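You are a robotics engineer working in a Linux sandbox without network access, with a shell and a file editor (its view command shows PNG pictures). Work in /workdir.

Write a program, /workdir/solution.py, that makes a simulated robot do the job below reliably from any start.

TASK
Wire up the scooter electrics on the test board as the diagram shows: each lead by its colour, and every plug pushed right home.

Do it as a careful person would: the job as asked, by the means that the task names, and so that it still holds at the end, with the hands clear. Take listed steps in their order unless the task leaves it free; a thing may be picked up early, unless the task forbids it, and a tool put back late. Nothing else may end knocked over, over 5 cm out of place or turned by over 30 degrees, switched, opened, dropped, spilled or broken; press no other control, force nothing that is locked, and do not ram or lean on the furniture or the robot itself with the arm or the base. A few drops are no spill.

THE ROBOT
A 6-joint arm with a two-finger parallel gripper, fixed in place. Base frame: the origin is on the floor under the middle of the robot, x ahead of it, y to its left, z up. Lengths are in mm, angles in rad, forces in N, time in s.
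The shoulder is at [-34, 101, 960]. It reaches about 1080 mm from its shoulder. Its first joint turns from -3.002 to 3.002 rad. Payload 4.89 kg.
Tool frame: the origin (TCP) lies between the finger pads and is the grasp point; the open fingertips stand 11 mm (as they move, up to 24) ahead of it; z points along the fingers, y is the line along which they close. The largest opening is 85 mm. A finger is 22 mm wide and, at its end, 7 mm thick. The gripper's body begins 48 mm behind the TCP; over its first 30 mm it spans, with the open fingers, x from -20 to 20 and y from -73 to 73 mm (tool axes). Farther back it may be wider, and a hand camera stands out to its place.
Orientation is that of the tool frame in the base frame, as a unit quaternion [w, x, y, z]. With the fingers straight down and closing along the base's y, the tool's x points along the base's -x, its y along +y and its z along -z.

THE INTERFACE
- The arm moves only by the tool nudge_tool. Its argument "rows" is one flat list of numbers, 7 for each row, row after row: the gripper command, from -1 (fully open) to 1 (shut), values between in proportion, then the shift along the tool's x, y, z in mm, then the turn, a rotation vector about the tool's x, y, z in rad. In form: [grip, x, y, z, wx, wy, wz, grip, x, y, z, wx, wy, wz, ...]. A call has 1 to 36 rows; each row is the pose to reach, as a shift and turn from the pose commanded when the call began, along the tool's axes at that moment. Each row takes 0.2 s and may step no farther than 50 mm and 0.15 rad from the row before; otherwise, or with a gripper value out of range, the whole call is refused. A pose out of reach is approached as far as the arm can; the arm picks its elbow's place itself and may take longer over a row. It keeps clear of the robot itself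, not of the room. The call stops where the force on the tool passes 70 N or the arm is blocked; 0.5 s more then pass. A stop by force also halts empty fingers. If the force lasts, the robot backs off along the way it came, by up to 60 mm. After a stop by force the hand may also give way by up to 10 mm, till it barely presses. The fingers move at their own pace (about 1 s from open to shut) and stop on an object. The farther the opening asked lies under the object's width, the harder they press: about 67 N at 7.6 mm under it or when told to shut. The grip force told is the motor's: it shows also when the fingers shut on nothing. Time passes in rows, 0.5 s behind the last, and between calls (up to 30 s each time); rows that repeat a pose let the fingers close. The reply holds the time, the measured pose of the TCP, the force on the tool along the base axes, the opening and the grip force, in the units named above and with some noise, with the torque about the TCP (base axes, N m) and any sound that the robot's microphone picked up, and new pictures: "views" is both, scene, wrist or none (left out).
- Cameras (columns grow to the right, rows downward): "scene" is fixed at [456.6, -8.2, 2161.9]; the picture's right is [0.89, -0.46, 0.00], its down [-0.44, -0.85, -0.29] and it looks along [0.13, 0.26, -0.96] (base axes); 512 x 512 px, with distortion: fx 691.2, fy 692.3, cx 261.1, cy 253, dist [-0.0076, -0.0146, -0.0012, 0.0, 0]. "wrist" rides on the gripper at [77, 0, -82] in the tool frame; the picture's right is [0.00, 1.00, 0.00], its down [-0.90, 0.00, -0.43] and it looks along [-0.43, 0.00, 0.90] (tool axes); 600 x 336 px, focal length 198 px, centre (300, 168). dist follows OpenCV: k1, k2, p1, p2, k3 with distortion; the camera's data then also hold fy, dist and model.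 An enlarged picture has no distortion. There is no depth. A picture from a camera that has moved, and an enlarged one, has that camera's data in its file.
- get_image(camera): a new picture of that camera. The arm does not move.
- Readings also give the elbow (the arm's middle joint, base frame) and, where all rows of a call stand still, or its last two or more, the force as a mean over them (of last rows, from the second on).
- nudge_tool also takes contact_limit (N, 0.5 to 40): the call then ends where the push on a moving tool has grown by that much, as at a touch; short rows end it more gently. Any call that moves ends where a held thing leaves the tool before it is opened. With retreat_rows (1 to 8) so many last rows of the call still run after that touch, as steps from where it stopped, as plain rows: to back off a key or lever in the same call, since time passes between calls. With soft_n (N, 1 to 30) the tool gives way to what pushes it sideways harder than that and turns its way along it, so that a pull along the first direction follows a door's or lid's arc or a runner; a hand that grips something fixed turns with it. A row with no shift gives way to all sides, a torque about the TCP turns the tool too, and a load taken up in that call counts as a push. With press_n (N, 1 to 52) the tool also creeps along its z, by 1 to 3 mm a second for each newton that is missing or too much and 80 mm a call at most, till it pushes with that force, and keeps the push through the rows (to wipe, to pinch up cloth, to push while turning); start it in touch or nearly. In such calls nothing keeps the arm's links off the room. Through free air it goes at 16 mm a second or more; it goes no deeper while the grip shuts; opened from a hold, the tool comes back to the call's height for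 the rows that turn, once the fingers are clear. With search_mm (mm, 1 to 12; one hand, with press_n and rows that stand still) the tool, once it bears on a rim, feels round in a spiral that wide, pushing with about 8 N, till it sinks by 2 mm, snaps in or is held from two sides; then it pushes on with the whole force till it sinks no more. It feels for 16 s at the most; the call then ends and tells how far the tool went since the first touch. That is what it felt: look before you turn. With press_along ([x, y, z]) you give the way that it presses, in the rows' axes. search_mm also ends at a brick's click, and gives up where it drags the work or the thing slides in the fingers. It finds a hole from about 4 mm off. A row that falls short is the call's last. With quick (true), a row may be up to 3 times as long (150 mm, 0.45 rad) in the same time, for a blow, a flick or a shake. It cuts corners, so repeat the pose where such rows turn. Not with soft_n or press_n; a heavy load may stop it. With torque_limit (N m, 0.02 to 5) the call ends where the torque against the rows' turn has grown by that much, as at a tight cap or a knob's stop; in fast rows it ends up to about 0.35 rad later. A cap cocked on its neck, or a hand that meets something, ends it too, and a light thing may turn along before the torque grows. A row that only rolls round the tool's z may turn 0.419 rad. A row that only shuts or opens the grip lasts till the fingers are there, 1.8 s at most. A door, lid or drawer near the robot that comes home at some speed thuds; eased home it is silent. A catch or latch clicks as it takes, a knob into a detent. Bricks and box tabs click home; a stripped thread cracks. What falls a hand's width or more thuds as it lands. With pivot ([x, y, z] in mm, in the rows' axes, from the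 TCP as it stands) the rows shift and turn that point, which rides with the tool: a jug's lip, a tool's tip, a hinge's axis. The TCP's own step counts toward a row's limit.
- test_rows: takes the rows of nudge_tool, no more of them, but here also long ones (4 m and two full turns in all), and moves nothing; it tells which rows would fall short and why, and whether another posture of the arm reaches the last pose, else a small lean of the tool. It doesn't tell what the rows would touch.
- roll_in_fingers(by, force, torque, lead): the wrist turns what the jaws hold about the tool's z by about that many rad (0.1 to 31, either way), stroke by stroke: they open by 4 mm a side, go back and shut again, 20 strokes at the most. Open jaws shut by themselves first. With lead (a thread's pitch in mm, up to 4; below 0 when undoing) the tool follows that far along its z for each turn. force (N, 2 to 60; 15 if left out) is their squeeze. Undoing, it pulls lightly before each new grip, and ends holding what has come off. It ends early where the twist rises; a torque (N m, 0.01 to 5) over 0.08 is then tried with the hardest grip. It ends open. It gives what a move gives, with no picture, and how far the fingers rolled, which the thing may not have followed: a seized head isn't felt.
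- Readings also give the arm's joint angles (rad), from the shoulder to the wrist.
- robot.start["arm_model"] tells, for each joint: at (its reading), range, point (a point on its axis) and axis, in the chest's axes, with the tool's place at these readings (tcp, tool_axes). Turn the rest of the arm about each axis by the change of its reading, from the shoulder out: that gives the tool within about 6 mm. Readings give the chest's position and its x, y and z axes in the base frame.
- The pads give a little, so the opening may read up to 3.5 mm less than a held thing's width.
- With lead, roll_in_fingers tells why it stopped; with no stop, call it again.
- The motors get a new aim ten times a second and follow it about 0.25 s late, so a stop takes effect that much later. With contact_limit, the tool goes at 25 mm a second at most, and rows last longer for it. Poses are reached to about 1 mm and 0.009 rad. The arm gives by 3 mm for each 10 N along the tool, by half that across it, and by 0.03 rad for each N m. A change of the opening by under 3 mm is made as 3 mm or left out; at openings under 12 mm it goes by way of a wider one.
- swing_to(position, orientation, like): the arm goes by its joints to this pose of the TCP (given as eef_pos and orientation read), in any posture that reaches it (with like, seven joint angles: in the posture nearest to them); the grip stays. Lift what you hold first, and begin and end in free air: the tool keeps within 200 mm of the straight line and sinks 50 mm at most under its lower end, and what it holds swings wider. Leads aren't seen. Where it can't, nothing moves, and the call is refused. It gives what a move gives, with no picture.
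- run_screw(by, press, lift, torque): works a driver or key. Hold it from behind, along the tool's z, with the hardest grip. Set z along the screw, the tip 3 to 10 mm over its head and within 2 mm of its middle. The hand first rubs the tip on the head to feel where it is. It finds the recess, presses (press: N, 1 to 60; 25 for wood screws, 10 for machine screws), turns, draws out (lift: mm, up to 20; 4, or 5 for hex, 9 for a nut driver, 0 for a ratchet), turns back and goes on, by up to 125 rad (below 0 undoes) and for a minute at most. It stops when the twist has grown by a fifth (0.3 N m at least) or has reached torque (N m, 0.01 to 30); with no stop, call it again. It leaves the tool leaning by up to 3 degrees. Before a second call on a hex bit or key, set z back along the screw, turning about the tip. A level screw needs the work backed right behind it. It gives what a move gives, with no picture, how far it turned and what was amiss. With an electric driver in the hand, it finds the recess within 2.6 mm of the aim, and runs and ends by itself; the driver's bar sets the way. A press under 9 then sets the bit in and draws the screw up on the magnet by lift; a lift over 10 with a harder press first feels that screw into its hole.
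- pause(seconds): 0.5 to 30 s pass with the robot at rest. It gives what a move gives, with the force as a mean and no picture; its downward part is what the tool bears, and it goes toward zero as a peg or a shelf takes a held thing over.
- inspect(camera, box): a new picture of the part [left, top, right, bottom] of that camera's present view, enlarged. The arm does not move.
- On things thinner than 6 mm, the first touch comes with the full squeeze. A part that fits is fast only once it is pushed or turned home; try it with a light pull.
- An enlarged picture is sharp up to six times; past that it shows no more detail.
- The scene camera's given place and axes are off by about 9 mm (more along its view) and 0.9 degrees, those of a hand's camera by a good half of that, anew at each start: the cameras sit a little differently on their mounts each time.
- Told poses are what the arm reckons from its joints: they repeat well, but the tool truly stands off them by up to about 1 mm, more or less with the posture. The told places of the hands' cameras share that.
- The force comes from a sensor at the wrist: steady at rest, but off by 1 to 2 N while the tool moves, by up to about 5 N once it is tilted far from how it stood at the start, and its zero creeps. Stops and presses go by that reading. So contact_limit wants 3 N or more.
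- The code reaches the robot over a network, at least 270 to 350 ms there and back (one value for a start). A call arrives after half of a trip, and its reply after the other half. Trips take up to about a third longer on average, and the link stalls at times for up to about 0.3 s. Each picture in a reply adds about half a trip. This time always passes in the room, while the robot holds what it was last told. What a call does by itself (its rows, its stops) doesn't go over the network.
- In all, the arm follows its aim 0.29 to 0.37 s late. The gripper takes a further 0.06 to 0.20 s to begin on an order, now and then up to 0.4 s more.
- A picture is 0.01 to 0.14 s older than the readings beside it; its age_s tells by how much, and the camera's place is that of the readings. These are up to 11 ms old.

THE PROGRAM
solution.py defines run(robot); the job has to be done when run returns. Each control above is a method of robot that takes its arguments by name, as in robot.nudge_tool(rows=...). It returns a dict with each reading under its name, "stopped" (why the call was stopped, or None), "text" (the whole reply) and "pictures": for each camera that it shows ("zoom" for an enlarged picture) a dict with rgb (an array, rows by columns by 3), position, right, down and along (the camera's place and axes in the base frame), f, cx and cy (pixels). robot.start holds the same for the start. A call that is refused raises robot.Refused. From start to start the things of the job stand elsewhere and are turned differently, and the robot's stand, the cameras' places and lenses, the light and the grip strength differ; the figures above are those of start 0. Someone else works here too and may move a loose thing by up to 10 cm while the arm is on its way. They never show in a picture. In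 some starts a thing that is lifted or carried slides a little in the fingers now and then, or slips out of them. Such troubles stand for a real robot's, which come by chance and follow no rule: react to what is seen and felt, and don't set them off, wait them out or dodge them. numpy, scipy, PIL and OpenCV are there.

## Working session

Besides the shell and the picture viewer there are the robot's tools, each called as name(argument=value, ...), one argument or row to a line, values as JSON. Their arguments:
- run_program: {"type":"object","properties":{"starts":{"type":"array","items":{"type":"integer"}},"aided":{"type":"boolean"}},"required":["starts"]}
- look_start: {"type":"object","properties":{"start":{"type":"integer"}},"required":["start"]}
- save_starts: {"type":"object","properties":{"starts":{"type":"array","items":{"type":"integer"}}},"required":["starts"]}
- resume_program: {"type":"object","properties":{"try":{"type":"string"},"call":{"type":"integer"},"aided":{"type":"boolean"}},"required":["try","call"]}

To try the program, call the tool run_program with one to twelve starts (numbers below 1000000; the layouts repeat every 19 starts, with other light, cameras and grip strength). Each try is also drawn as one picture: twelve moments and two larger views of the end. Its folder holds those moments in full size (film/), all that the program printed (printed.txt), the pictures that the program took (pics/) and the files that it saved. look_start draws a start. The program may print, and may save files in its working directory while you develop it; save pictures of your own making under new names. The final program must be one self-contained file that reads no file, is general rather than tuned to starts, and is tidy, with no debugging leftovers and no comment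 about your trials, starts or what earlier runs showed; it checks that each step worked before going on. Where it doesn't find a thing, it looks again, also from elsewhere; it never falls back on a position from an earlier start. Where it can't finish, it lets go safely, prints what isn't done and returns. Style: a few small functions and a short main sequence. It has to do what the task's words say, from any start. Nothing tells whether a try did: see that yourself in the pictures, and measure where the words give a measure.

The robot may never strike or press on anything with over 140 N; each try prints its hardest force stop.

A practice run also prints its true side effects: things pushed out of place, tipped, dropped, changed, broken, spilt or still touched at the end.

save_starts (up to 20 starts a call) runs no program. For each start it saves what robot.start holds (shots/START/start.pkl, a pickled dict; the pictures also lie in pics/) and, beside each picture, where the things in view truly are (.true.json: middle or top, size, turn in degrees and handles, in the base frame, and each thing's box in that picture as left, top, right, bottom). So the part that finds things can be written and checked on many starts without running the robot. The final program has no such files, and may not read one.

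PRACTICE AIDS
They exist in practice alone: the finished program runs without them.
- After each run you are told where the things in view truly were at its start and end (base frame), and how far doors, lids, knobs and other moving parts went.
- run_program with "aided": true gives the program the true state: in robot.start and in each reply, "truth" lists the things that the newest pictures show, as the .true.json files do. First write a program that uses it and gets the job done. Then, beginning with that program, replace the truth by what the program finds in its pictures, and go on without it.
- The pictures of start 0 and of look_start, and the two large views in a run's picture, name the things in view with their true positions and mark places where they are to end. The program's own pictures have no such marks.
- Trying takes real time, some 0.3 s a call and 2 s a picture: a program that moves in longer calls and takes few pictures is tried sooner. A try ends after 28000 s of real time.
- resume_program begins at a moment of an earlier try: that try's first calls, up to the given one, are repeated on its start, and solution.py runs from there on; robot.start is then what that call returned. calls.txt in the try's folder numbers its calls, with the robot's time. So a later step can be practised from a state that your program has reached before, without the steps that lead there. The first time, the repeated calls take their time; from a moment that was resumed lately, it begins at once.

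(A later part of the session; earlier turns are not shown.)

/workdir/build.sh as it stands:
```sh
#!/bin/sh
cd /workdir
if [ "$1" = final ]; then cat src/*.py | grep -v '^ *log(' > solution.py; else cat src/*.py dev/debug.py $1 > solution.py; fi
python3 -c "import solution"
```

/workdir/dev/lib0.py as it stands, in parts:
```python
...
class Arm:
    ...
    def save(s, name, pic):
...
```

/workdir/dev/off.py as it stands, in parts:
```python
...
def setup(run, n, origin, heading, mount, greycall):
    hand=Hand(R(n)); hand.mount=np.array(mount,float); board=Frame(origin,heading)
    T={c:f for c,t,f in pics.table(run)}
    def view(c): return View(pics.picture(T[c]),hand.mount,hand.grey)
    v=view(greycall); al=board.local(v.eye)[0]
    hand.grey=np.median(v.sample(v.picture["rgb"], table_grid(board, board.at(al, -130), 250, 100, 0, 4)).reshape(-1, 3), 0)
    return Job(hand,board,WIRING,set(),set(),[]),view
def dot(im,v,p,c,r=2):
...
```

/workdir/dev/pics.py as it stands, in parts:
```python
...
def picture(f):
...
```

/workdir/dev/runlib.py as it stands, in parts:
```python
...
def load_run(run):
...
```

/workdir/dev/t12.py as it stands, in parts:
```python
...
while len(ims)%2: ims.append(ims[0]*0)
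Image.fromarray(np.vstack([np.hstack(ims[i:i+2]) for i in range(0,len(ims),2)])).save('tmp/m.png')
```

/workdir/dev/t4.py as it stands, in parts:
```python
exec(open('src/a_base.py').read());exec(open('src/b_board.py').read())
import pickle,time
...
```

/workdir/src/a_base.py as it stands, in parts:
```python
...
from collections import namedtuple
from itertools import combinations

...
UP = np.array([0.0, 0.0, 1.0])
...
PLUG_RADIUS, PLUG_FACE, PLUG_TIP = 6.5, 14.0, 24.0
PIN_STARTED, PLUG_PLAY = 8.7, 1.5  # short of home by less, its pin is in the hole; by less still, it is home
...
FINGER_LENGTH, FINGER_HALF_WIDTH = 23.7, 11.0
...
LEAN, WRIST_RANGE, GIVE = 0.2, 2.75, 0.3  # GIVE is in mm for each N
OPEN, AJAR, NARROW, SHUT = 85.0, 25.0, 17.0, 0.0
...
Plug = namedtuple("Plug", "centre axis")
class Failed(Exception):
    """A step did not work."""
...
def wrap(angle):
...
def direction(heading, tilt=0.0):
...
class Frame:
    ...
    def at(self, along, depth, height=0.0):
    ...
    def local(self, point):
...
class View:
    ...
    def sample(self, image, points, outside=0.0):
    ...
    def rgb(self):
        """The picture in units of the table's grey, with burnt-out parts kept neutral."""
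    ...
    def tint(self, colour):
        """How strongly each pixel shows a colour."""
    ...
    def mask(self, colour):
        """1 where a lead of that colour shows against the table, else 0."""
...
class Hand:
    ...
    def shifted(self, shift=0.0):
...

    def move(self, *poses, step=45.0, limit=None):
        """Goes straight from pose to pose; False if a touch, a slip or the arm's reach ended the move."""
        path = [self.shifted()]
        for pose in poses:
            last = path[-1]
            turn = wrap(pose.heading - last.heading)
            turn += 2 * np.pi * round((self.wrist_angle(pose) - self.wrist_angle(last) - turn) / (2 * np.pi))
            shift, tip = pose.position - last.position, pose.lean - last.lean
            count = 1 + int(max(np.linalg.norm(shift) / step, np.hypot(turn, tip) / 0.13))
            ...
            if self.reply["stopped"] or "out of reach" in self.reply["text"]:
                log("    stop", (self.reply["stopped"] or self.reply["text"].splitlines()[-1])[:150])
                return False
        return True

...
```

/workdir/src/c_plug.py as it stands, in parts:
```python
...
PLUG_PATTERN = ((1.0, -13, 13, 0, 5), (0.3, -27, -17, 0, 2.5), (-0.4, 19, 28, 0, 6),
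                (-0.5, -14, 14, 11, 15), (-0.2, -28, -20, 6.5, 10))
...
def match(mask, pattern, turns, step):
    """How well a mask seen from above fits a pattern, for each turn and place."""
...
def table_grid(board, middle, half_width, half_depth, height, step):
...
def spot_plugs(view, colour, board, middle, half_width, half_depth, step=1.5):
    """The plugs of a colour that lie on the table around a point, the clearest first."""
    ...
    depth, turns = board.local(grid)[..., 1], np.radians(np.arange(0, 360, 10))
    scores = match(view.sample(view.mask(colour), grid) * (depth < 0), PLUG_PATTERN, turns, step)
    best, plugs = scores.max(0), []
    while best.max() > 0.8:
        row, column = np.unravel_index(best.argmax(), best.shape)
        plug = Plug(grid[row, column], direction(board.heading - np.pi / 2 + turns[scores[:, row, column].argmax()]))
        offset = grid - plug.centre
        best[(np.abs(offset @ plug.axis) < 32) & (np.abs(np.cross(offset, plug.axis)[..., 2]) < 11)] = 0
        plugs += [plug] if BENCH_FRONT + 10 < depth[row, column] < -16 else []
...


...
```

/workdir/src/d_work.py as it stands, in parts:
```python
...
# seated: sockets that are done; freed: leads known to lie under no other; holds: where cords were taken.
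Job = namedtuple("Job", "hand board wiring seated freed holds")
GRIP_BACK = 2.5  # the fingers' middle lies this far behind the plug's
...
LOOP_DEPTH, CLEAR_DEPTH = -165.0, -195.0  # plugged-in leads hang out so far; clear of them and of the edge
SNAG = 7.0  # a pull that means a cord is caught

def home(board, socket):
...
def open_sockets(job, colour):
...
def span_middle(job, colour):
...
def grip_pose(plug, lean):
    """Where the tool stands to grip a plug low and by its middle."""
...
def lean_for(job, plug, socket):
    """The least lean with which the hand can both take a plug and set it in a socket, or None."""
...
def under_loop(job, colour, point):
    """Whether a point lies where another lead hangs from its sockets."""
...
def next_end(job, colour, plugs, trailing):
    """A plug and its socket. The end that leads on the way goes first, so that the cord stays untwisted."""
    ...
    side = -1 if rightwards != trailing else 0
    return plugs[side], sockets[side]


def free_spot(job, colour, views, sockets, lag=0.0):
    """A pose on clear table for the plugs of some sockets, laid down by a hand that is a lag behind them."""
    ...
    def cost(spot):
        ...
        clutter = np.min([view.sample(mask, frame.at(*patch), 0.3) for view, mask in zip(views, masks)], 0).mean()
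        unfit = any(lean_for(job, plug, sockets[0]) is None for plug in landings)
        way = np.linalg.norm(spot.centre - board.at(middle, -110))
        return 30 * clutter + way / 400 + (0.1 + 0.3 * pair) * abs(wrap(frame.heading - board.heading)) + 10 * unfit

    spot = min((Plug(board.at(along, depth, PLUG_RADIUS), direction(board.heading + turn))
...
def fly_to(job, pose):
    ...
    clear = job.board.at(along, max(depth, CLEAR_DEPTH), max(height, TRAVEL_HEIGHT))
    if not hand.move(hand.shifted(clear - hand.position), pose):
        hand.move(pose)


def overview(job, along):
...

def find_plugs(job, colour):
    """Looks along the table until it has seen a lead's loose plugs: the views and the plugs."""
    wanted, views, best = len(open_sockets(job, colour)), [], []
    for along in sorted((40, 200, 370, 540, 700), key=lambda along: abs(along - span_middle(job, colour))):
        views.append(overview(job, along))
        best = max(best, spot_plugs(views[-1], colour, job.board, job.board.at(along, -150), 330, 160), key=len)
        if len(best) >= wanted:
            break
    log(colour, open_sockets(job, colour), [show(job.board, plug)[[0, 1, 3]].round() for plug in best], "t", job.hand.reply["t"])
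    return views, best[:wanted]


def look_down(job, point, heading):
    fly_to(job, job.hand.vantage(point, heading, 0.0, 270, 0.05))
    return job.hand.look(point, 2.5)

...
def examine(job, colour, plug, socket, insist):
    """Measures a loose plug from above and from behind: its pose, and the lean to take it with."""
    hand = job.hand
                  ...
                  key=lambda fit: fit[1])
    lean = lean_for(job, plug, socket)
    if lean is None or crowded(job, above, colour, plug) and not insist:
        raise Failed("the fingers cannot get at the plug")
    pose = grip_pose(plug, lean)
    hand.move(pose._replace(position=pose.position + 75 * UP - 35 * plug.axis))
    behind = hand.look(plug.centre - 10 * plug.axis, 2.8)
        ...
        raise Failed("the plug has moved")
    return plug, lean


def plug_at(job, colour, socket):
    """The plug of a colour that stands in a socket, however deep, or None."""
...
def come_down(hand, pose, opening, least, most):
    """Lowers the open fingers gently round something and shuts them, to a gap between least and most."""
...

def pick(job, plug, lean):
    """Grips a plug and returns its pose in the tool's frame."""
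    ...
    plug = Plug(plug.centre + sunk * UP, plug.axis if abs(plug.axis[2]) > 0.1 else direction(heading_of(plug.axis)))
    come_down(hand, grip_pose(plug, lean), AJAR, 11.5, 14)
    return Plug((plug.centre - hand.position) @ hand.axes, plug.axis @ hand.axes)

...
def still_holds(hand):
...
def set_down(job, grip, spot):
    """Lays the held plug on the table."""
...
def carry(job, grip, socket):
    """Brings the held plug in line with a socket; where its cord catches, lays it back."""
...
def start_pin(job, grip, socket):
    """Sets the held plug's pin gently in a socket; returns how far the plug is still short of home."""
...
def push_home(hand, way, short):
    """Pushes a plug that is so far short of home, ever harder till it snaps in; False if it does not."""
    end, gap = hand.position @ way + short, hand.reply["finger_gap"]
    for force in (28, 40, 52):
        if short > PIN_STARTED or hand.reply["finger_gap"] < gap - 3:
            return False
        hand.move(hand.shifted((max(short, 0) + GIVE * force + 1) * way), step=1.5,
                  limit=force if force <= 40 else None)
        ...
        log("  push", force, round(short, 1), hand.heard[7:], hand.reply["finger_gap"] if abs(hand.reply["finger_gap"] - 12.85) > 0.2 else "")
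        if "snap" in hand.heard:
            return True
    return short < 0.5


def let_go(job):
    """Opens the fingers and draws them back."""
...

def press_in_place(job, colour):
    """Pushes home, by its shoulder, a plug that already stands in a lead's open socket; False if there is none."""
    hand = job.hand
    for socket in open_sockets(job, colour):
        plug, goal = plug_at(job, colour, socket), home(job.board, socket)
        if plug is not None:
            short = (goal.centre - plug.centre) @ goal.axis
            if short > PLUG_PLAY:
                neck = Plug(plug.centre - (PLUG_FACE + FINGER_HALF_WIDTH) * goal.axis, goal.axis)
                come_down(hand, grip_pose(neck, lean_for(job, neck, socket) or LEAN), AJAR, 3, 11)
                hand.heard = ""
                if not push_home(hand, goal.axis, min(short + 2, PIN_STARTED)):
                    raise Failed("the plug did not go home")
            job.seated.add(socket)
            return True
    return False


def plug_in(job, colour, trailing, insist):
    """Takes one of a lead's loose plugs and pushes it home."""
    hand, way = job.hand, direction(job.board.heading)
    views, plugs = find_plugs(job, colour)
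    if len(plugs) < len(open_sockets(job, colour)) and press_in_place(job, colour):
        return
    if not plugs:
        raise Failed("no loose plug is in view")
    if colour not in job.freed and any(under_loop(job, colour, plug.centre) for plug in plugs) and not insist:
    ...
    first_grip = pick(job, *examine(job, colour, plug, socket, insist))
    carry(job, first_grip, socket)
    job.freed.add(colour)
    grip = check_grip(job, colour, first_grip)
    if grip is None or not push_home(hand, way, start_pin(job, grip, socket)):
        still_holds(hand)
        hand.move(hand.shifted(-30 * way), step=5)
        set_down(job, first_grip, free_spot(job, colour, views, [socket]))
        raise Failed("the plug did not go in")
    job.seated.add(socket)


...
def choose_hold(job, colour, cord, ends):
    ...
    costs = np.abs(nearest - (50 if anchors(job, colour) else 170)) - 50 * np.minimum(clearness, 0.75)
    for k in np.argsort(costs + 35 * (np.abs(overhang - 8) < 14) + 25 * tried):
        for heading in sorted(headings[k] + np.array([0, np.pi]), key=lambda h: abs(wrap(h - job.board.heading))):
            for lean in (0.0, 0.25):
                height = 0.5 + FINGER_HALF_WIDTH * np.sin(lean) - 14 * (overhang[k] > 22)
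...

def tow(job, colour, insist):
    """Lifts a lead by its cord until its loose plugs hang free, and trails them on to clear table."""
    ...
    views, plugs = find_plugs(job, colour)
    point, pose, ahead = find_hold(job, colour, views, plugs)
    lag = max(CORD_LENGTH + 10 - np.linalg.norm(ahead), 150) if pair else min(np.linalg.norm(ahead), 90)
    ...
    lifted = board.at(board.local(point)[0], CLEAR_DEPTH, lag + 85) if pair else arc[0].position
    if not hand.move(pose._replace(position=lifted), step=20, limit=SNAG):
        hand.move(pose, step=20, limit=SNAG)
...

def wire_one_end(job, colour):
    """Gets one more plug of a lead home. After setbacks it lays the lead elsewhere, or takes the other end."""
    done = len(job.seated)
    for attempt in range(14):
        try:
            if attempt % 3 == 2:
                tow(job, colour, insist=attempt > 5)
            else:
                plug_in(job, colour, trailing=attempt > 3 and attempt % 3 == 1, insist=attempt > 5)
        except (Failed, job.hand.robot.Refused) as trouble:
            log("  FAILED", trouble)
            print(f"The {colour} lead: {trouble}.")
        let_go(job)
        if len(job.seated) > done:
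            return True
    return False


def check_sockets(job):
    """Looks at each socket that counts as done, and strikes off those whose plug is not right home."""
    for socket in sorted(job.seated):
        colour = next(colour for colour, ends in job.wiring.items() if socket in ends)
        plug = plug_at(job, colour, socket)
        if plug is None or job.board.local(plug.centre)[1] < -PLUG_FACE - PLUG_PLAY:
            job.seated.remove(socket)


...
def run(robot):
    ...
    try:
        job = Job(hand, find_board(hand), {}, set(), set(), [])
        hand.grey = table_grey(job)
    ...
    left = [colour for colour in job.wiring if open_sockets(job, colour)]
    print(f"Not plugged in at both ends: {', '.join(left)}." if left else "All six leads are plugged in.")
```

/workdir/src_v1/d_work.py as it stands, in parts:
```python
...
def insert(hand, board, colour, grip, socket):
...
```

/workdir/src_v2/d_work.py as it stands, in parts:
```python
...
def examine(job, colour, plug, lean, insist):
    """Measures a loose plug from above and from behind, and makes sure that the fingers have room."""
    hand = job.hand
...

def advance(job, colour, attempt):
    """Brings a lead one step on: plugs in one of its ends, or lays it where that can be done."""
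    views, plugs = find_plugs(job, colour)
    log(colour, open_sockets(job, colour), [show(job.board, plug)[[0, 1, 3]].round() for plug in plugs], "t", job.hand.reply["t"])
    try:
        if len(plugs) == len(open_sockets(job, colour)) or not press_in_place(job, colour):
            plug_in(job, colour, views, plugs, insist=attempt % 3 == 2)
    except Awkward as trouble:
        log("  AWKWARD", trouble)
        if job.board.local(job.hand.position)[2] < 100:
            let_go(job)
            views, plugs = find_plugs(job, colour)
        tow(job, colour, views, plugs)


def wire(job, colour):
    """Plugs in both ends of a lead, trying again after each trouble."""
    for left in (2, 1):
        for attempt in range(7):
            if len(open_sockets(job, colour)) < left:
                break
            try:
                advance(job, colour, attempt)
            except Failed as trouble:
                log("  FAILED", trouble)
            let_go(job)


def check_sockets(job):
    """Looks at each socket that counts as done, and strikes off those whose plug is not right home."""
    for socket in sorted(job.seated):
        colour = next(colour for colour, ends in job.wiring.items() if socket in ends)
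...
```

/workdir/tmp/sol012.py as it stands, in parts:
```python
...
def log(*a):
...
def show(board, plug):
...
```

```bash
cd /workdir && cat > dev/ed.py <<'E'
def sub(path, pairs):
    s=open(path).read()
    for a,b in pairs:
        assert s.count(a)==1,(path,a,s.count(a))
        s=s.replace(a,b)
    open(path,'w').write(s)
E
python3 - <<'E'
import sys; sys.path.insert(0,'dev')
from ed import sub
sub('src/c_plug.py',[
('''    scores = match(view.sample(view.mask(colour), grid) * (depth < 0), PLUG_PATTERN, turns, step)
    best, plugs = scores.max(0), []
    while best.max() > 0.8:
''','''    mask = view.sample(view.mask(colour), grid) * (depth < 0)
    thick = step * ndimage.distance_transform_edt(mask > 0.5) > PLUG_RADIUS - 1.3
    scores = match(mask, PLUG_PATTERN, turns, step)
    best, plugs = scores.max(0) * ndimage.binary_dilation(thick, iterations=int(12 / step)), []
    while best.max() > 0.75:
'''),
])
sub('src/a_base.py',[
('''    def move(self, *poses''','''    def stretched(self, pose):
        """A pose, leaning either way by as little as it takes to be in reach."""
        poses = [pose._replace(lean=pose.lean + more) for more in sorted(np.arange(-14, 15) / 20, key=abs)]
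        return next(filter(self.reaches, poses), pose)

    def move(self, *poses'''),
('self.reply["text"].splitlines()[-1])[:150]','[l for l in self.reply["text"].splitlines() if "out of reach" in l][0][44:])[:150]'),
])
sub('src/d_work.py',[
('''        unfit = any(lean_for(job, plug, sockets[0]) is None for plug in landings)
''','''        unfit = any(lean_for(job, plug, sockets[0]) is None for plug in landings)
        covered = any(under_loop(job, colour, plug.centre) for plug in landings)
'''),
('''        return 30 * clutter + way / 400 + (0.1 + 0.3 * pair) * abs(wrap(frame.heading - board.heading)) + 10 * unfit
''','''        turn = abs(wrap(frame.heading - board.heading))
        return 30 * clutter + 10 * unfit + covered / 2 + way / 400 + (0.4 if pair else 0.1) * turn
'''),
('''    """Pushes a plug that is so far short of home, ever harder till it snaps in; False if it does not."""
''','''    """Pushes a plug that is so far short of home ever harder; True once it is heard to snap in."""
'''),
('''        if short > PIN_STARTED or hand.reply["finger_gap"] < gap - 3:
            return False
        hand.move(''','''        hand.move('''),
('''        if "snap" in hand.heard:
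            return True
    return short < 0.5
''','''        if "snap" in hand.heard or hand.reply["finger_gap"] < gap - 3:
            break
    return "snap" in hand.heard
'''),
('''def press_in_place(job, colour):
    """Pushes home, by its shoulder, a plug that already stands in a lead's open socket; False if there is none."""
    hand = job.hand
    for socket in open_sockets(job, colour):
        plug, goal = plug_at(job, colour, socket), home(job.board, socket)
        if plug is not None:
            short = (goal.centre - plug.centre) @ goal.axis
            if short > PLUG_PLAY:
                neck = Plug(plug.centre - (PLUG_FACE + FINGER_HALF_WIDTH) * goal.axis, goal.axis)
                come_down(hand, grip_pose(neck, lean_for(job, neck, socket) or LEAN), AJAR, 3, 11)
                hand.heard = ""
                if not push_home(hand, goal.axis, min(short + 2, PIN_STARTED)):
                    raise Failed("the plug did not go home")
            job.seated.add(socket)
            return True
    return False
''','''def press_in_place(job, colour, socket):
    """Looks at a socket, and pushes a plug that stands out of it home by its shoulder; True if one is home."""
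    hand, goal = job.hand, home(job.board, socket)
    for pushes_left in (2, 1, 0):
        plug = plug_at(job, colour, socket)
        if plug is None:
            return False
        short = (goal.centre - plug.centre) @ goal.axis
        if short < PLUG_PLAY:
            return True
        if pushes_left:
            neck = Plug(plug.centre - (PLUG_FACE + FINGER_HALF_WIDTH) * goal.axis, goal.axis)
            come_down(hand, grip_pose(neck, lean_for(job, neck, socket) or LEAN), AJAR, 3, 11)
            hand.heard = ""
            push_home(hand, goal.axis, short + 2)
            let_go(job)
    raise Failed("the plug does not go right home")
'''),
('''    if len(plugs) < len(open_sockets(job, colour)) and press_in_place(job, colour):
        return
    if not plugs:
''','''    if len(plugs) < len(open_sockets(job, colour)):
        for socket in open_sockets(job, colour):
            if press_in_place(job, colour, socket):
                return socket
    if not plugs:
'''),
('''    """Takes one of a lead's loose plugs and pushes it home."""''','''    """Takes one of a lead's loose plugs and pushes it home; returns its socket."""'''),
('''    if grip is None or not push_home(hand, way, start_pin(job, grip, socket)):
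        still_holds(hand)
        hand.move(hand.shifted(-30 * way), step=5)
        set_down(job, first_grip, free_spot(job, colour, views, [socket]))
        raise Failed("the plug did not go in")
    job.seated.add(socket)
''','''    short = np.inf if grip is None else start_pin(job, grip, socket)
    if short > PIN_STARTED:
        still_holds(hand)
        hand.move(hand.shifted(-30 * way), step=5)
        set_down(job, first_grip, free_spot(job, colour, views, [socket]))
        raise Failed("the pin did not go in")
    snapped = push_home(hand, way, short)
    let_go(job)
    if not (snapped or press_in_place(job, colour, socket)):
        raise Failed("the plug did not stay in")
    return socket
'''),
('''    for k in np.argsort(costs + 35 * (np.abs(overhang - 8) < 14) + 25 * tried):
''','''    for k in np.argsort(costs + 35 * (np.abs(overhang - 8) < 14) + 25 * tried + 300 * (nearest < 38)):
'''),
('for lean in (0.0, 0.25):','for lean in (0.0, 0.25, 0.5):'),
('''    job.freed.add(colour)
    hand.move(arc[0]._replace(position=arc[0].position + 30 * pair * UP), step=25)
    hand.move(*arc, step=20)
''','''    job.freed.add(colour)
    hand.move(hand.stretched(arc[0]._replace(position=arc[0].position + 30 * pair * UP)), step=25)
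    if not hand.move(*map(hand.stretched, arc), step=20):
        hand.move(hand.shifted((arc[-1].position - hand.position) * UP), step=20, limit=SNAG)
'''),
('hand.move(pose._replace(position=lifted), step=20, limit=SNAG)','hand.move(hand.stretched(pose._replace(position=lifted)), step=20, limit=SNAG)'),
('''    done = len(job.seated)
    for attempt in range(14):
        try:
            if attempt % 3 == 2:
                tow(job, colour, insist=attempt > 5)
            else:
                plug_in(job, colour, trailing=attempt > 3 and attempt % 3 == 1, insist=attempt > 5)
        except (Failed, job.hand.robot.Refused) as trouble:
            log("  FAILED", trouble)
            print(f"The {colour} lead: {trouble}.")
        let_go(job)
        if len(job.seated) > done:
            return True
    return False
''','''    for attempt in range(14):
        try:
            if attempt % 3 < 2:
                job.seated.add(plug_in(job, colour, trailing=attempt > 3 and attempt % 3 == 1, insist=attempt > 5))
                return True
            tow(job, colour, insist=attempt > 5)
        except (Failed, job.hand.robot.Refused) as trouble:
            log("  FAILED", trouble)
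        let_go(job)
    return False
'''),
])
E
./build.sh && cat > dev/t14.py <<'E'
from runlib import *
tot=0
for run in sys.argv[1:]:
    job,view,T,txt=load_run(run); b=job.board; seen=set()
    for l in txt.splitlines():
        m=re.match(r'(\w+) \[([\d, ]+)\] .* t ([\d.]+)',l)
        if m and (m[1],m[2]) not in seen:
            seen.add((m[1],m[2])); n=len(m[2].split(',')); c=max(c for c,tt,f in T if tt<=float(m[3])+0.7); v=view(c); tot+=1
            P=spot_plugs(v,m[1],b,b.at(b.local(v.eye)[0],-150),330,160)
            if len(P)!=n: print(run[5:],m[1],c,n,[show(b,p)[[0,1,3]].round().tolist() for p in P])
print(tot)
job,view,T,txt=load_run('runs/014_start11'); b=job.board
for c in (286,290): print(len(spot_plugs(view(c),'blue',b,b.at(370,-150),330,160)))
E
python3 dev/t14.py runs/014_*
```

```text
014_start10 blue 75 1 []
014_start10 yellow 92 2 [[-49.0, -134.0, 10.0]]
014_start12 blue 58 2 [[527.0, -102.0, 0.0], [599.0, -98.0, 0.0], [600.0, -132.0, -160.0]]
014_start17 purple 159 2 [[457.0, -70.0, -10.0]]
014_start3 red 24 2 [[155.0, -80.0, 10.0], [85.0, -94.0, 10.0], [89.0, -127.0, -180.0], [160.0, -114.0, -180.0]]
014_start3 purple 160 2 [[454.0, -88.0, -10.0]]
014_start5 red 24 2 [[92.0, -82.0, 20.0], [164.0, -66.0, 10.0], [99.0, -114.0, 180.0]]
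014_start7 yellow 92 2 [[-14.0, -85.0, 10.0], [58.0, -78.0, 10.0], [-12.0, -118.0, 170.0]]
014_start7 white 210 2 [[334.0, -84.0, 0.0]]
143
0
0
```

```bash
cd /workdir && python3 - <<'E'
import sys; sys.path.insert(0,'dev')
from runlib import *
ims=[]
for run,c,col,al,dp in (('10',75,'blue',538,-150),('10',92,'yellow',0,-125),('7',210,'white',290,-84),('3',160,'purple',410,-88),('17',159,'purple',410,-70)):
    job,view,T,txt=load_run('runs/014_start'+run); b=job.board; v=view(c)
    g=table_grid(b,b.at(al,dp),60,50,PLUG_RADIUS,0.5)[::-1]
    ims.append(np.vstack([v.sample(v.picture['rgb'],g),np.repeat((v.sample(v.mask(col),g)*255).astype(np.uint8)[...,None],3,2)]))
Image.fromarray(np.hstack(ims)).save('tmp/m.png')
E
```

```text
(no output)
```

View /workdir/tmp/m.png

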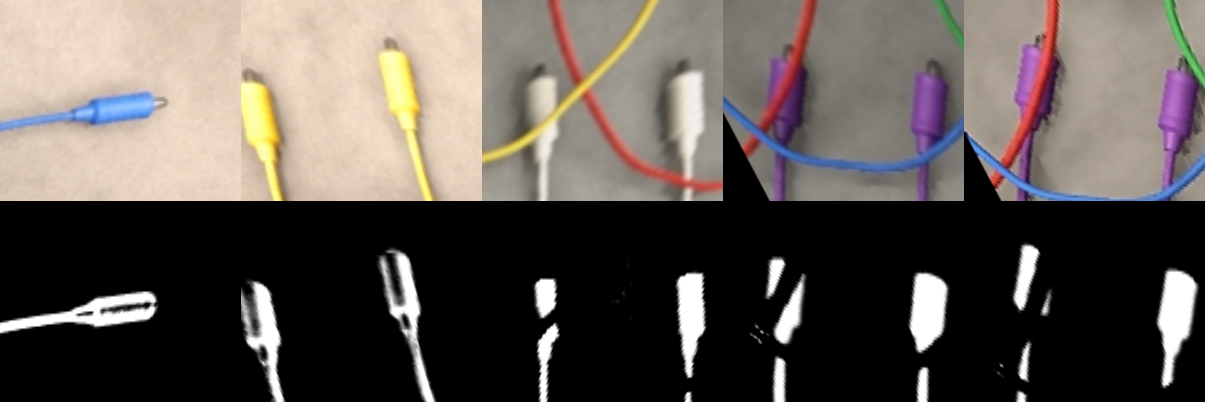

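```bash
cd /workdir && python3 - <<'E'
import sys; sys.path.insert(0,'dev')
from runlib import *
for run,c,col,p0,p1 in (('10',75,'blue',(538,-163),(538,-143)),('10',92,'yellow',(12,-118),(32,-116)),('7',210,'white',(324,-84),(344,-84))):
    job,view,T,txt=load_run('runs/014_start'+run); b=job.board; v=view(c)
    g=b.at(*np.linspace(p0,p1,11).T,PLUG_RADIUS)[None]
    print(v.grey, v.sample(v.picture['rgb'],g)[0].tolist()); print(v.sample(cv2.cvtColor(v.rgb(),cv2.COLOR_RGB2HSV),g)[0].round(2)[2:9].tolist().__repr__()[:0], v.sample(cv2.cvtColor(v.rgb(),cv2.COLOR_RGB2HSV),g)[0][:,0].round(), v.sample(v.tint(col),g)[0].round(2))
E
```

```text
[229. 207. 188.] [[199, 182, 166], [170, 168, 188], [91, 136, 215], [106, 166, 247], [137, 188, 254], [146, 198, 255], [108, 172, 249], [96, 147, 227], [178, 179, 205], [205, 188, 175], [210, 191, 173]]
 [183. 224. 218. 209. 204. 200. 207. 215. 223. 217. 189.] [0.   0.22 0.68 0.47 0.24 0.13 0.38 0.67 0.28 0.03 0.  ]
[229. 207. 188.] [[244, 226, 151], [252, 253, 151], [255, 255, 175], [255, 255, 181], [255, 253, 160], [255, 252, 125], [252, 232, 94], [211, 173, 96], [195, 174, 148], [212, 191, 171], [226, 204, 184]]
 [63. 62. 60. 60. 60. 60. 58. 47. 47. 47. 31.] [0.2  0.24 0.16 0.13 0.22 0.39 0.54 0.35 0.05 0.01 0.  ]
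[166. 162. 152.] [[116, 110, 97], [155, 148, 132], [192, 182, 166], [220, 210, 195], [241, 234, 222], [242, 238, 231], [240, 235, 233], [234, 229, 225], [189, 185, 176], [138, 135, 127], [137, 133, 125]]
 [ 41.  39.  27.  19. 219. 233. 236. 237. 223. 247. 238.] [0.57 0.8  1.03 1.24 1.42 1.4  1.36 1.34 1.11 0.83 0.81]
```

```bash
cd /workdir && python3 - <<'E'
import sys; sys.path.insert(0,'dev')
from ed import sub
sub('src/c_plug.py',[
('''    mask = view.sample(view.mask(colour), grid) * (depth < 0)
''','''    disc = cv2.getStructuringElement(cv2.MORPH_ELLIPSE, (int(8 / step) | 1,) * 2)
    mask = cv2.morphologyEx(view.sample(view.mask(colour), grid) * (depth < 0), cv2.MORPH_CLOSE, disc)
'''),
('''scores.max(0) * ndimage.binary_dilation(thick, iterations=int(12 / step)), []
    while best.max() > 0.75:
''','''scores.max(0) - 0.25 * ~ndimage.binary_dilation(thick, iterations=int(9 / step)), []
    while best.max() > 0.75:
'''),
('(np.abs(offset @ plug.axis) < 32)','(np.abs(offset @ plug.axis + 7) < 38)'),
])
sub('src/d_work.py',[
('''    """Looks at each socket that counts as done, and strikes off those whose plug is not right home."""
    for socket in sorted(job.seated):
        colour = next(colour for colour, ends in job.wiring.items() if socket in ends)
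        plug = plug_at(job, colour, socket)
        if plug is None or job.board.local(plug.centre)[1] < -PLUG_FACE - PLUG_PLAY:
            job.seated.remove(socket)
''','''    """Goes over the sockets that count as done, and strikes off those whose plug is not right home."""
    colours = {socket: colour for colour, ends in job.wiring.items() for socket in ends}
    for socket in sorted(job.seated):
        job.seated.remove(socket)
        with carefully(job):
            if press_in_place(job, colours[socket], socket):
                job.seated.add(socket)
'''),
('''        try:
            if attempt % 3 < 2:
                job.seated.add(plug_in(job, colour, trailing=attempt > 3 and attempt % 3 == 1, insist=attempt > 5))
                return True
            tow(job, colour, insist=attempt > 5)
        except (Failed, job.hand.robot.Refused) as trouble:
            log("  FAILED", trouble)
        let_go(job)
''','''        with carefully(job):
            if attempt % 3 < 2:
                job.seated.add(plug_in(job, colour, trailing=attempt > 3 and attempt % 3 == 1, insist=attempt > 5))
                return True
            tow(job, colour, insist=attempt > 5)
'''),
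('''def wire_one_end(job, colour):
''','''@contextmanager
def carefully(job):
    """Runs a step that may fail, and leaves the hand empty and clear after it."""
    try:
        yield
    except (Failed, job.hand.robot.Refused) as trouble:
        log("  FAILED", trouble)
        job.troubles.append(str(trouble))
    let_go(job)


def wire_one_end(job, colour):
'''),
('"hand board wiring seated freed holds"','"hand board wiring seated freed holds troubles"'),
('set(), set(), [])','set(), set(), [], [])'),
('''    print(f"Not plugged in at both ends: {', '.join(left)}." if left else "All six leads are plugged in.")
''','''    print(f"Not done: {', '.join(left)}; {job.troubles[-1:]}" if left else "All six leads are plugged in.")
'''),
])
sub('src/a_base.py',[('from itertools import','from contextlib import contextmanager\nfrom itertools import')])
sub('dev/off.py',[("set(),set(),[])","set(),set(),[],[])")])
E
./build.sh && python3 dev/t14.py runs/014_* runs/012_start{2,9,13,19}
```

```text
014_start17 purple 159 2 [[457.0, -72.0, -10.0], [376.0, -124.0, 170.0], [376.0, -64.0, 160.0]]
014_start3 purple 160 2 [[454.0, -88.0, -10.0], [374.0, -130.0, 170.0], [373.0, -74.0, -30.0]]
014_start7 white 210 2 [[334.0, -84.0, 0.0]]
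012_start2 white 222 2 [[355.0, -82.0, 10.0]]
012_start13 red 24 2 [[155.0, -110.0, -30.0], [94.0, -73.0, -30.0], [70.0, -114.0, 150.0]]
191
0
0
```

```bash
cd /workdir && python3 - <<'E'
import sys; sys.path.insert(0,'dev')
from ed import sub
s=open('src/d_work.py').read()
a=s.index('def find_plugs'); b=s.index('def look_down')
s=s[:a]+'''def find_plugs(job, colour):
    """Looks along the table until it has seen a lead's loose plugs from near: the views and the plugs."""
    board, wanted, views, plugs = job.board, len(open_sockets(job, colour)), [], []
    for along in sorted(STATIONS, key=lambda along: abs(along - span_middle(job, colour))):
        views.append(overview(job, along))
        plugs += [plug for plug in spot_plugs(views[-1], colour, board, board.at(along, -150), 330, 160)
                  if abs(np.clip(board.local(plug.centre)[0], STATIONS[0], STATIONS[-1]) - along) < 150
                  and all(np.linalg.norm(plug.centre - known.centre) > 20 for known in plugs)]
        if len(plugs) >= wanted:
            break
    log(colour, open_sockets(job, colour), [show(board, plug)[[0, 1, 3]].round() for plug in plugs], "t", job.hand.reply["t"])
    return views, plugs[:wanted]


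'''+s[b:]
a=s.index('def wire_one_end'); b=s.index('def check_sockets')
s=s[:a]+'''def advance(job, colour, attempt):
    """Plugs in one end of a lead, or lays the lead where that can be done.

    After setbacks it takes the other end or lays the lead elsewhere, and in the end is less choosy."""
    views, plugs = find_plugs(job, colour)
    for socket in open_sockets(job, colour) if len(plugs) < len(open_sockets(job, colour)) else []:
        if press_in_place(job, colour, socket):
            job.seated.add(socket)
            return
    insist = attempt > 5
    covered = colour not in job.freed and any(under_loop(job, colour, plug.centre) for plug in plugs)
    if not plugs or attempt % 3 == 2 or covered and not insist:
        tow(job, colour, views, plugs, insist)
    else:
        plug, socket = next_end(job, colour, plugs, trailing=attempt > 3 and attempt % 3 == 1)
        plug_in(job, colour, views, examine(job, colour, plug, socket, insist), socket)
        job.seated.add(socket)


def wire_one_end(job, colour):
    """Gets one more plug of a lead home; False if many attempts fail."""
    done = len(job.seated)
    for attempt in range(14):
        with carefully(job):
            advance(job, colour, attempt)
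        if len(job.seated) > done:
            return True
    return False


'''+s[b:]
a=s.index('def plug_in('); b=s.index('    carry(job, first_grip, socket)')
s=s[:a]+'''def plug_in(job, colour, views, plug, socket):
    """Takes a loose plug and pushes it home in a socket."""
    hand, way = job.hand, direction(job.board.heading)
    first_grip = pick(job, plug, socket)
'''+s[b:]
open('src/d_work.py','w').write(s)
sub('src/d_work.py',[
('''        raise Failed("the plug did not stay in")
    return socket
''','''        raise Failed("the plug did not stay in")
'''),
('def tow(job, colour, insist):','def tow(job, colour, views, plugs, insist):'),
('''    views, plugs = find_plugs(job, colour)
    point, pose, ahead''','''    point, pose, ahead'''),
('SNAG = 7.0','STATIONS = (40, 200, 370, 540, 700)  # places along the board from which the table is looked over\nSNAG = 7.0'),
('def pick(job, plug, lean):','def pick(job, plug, socket):'),
('''    come_down(hand, grip_pose(plug, lean), AJAR, 11.5, 14)
''','''    lean = lean_for(job, plug, socket)
    if lean is None:
        raise Failed("the fingers cannot get at the plug")
    come_down(hand, grip_pose(plug, lean), AJAR, 11.5, 14)
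'''),
('''from above and from behind: its pose, and the lean to take it with."""''','''from above and from behind, and makes sure that the fingers have room."""'''),
('    return plug, lean\n','    return plug\n'),
])
E
./build.sh && cat > dev/t15.py <<'E'
from runlib import *
tot=0; order=['red','blue','yellow','green','purple','white']
for run in sys.argv[1:]:
    job,view,T,txt=load_run(run); b=job.board; seen=set()
    for l in txt.splitlines():
        m=re.match(r'(\w+) \[([\d, ]+)\] .* t ([\d.]+)',l)
        if m and (m[1],m[2]) not in seen:
            seen.add((m[1],m[2])); n=len(m[2].split(',')); c=max(c for c,tt,f in T if tt<=float(m[3])+0.7); v=view(c); al=b.local(v.eye)[0]
            if n==2: continue
            for col in order:
                most=n if col==m[1] else 0 if order.index(col)<order.index(m[1]) else 2; tot+=1
                P=[p for p in spot_plugs(v,col,b,b.at(al,-150),330,160) if abs(np.clip(b.local(p.centre)[0],40,700)-al)<150]
                if len(P)>most: print(run[5:],col,c,most,[show(b,p)[[0,1,3]].round().tolist() for p in P])
print(tot)
E
time python3 dev/t15.py runs/014_start{3,5,7,8,10,11,12,14,16}
```

```text
324
real	1m55.607s
user	1m51.917s
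sys	0m1.987s
```

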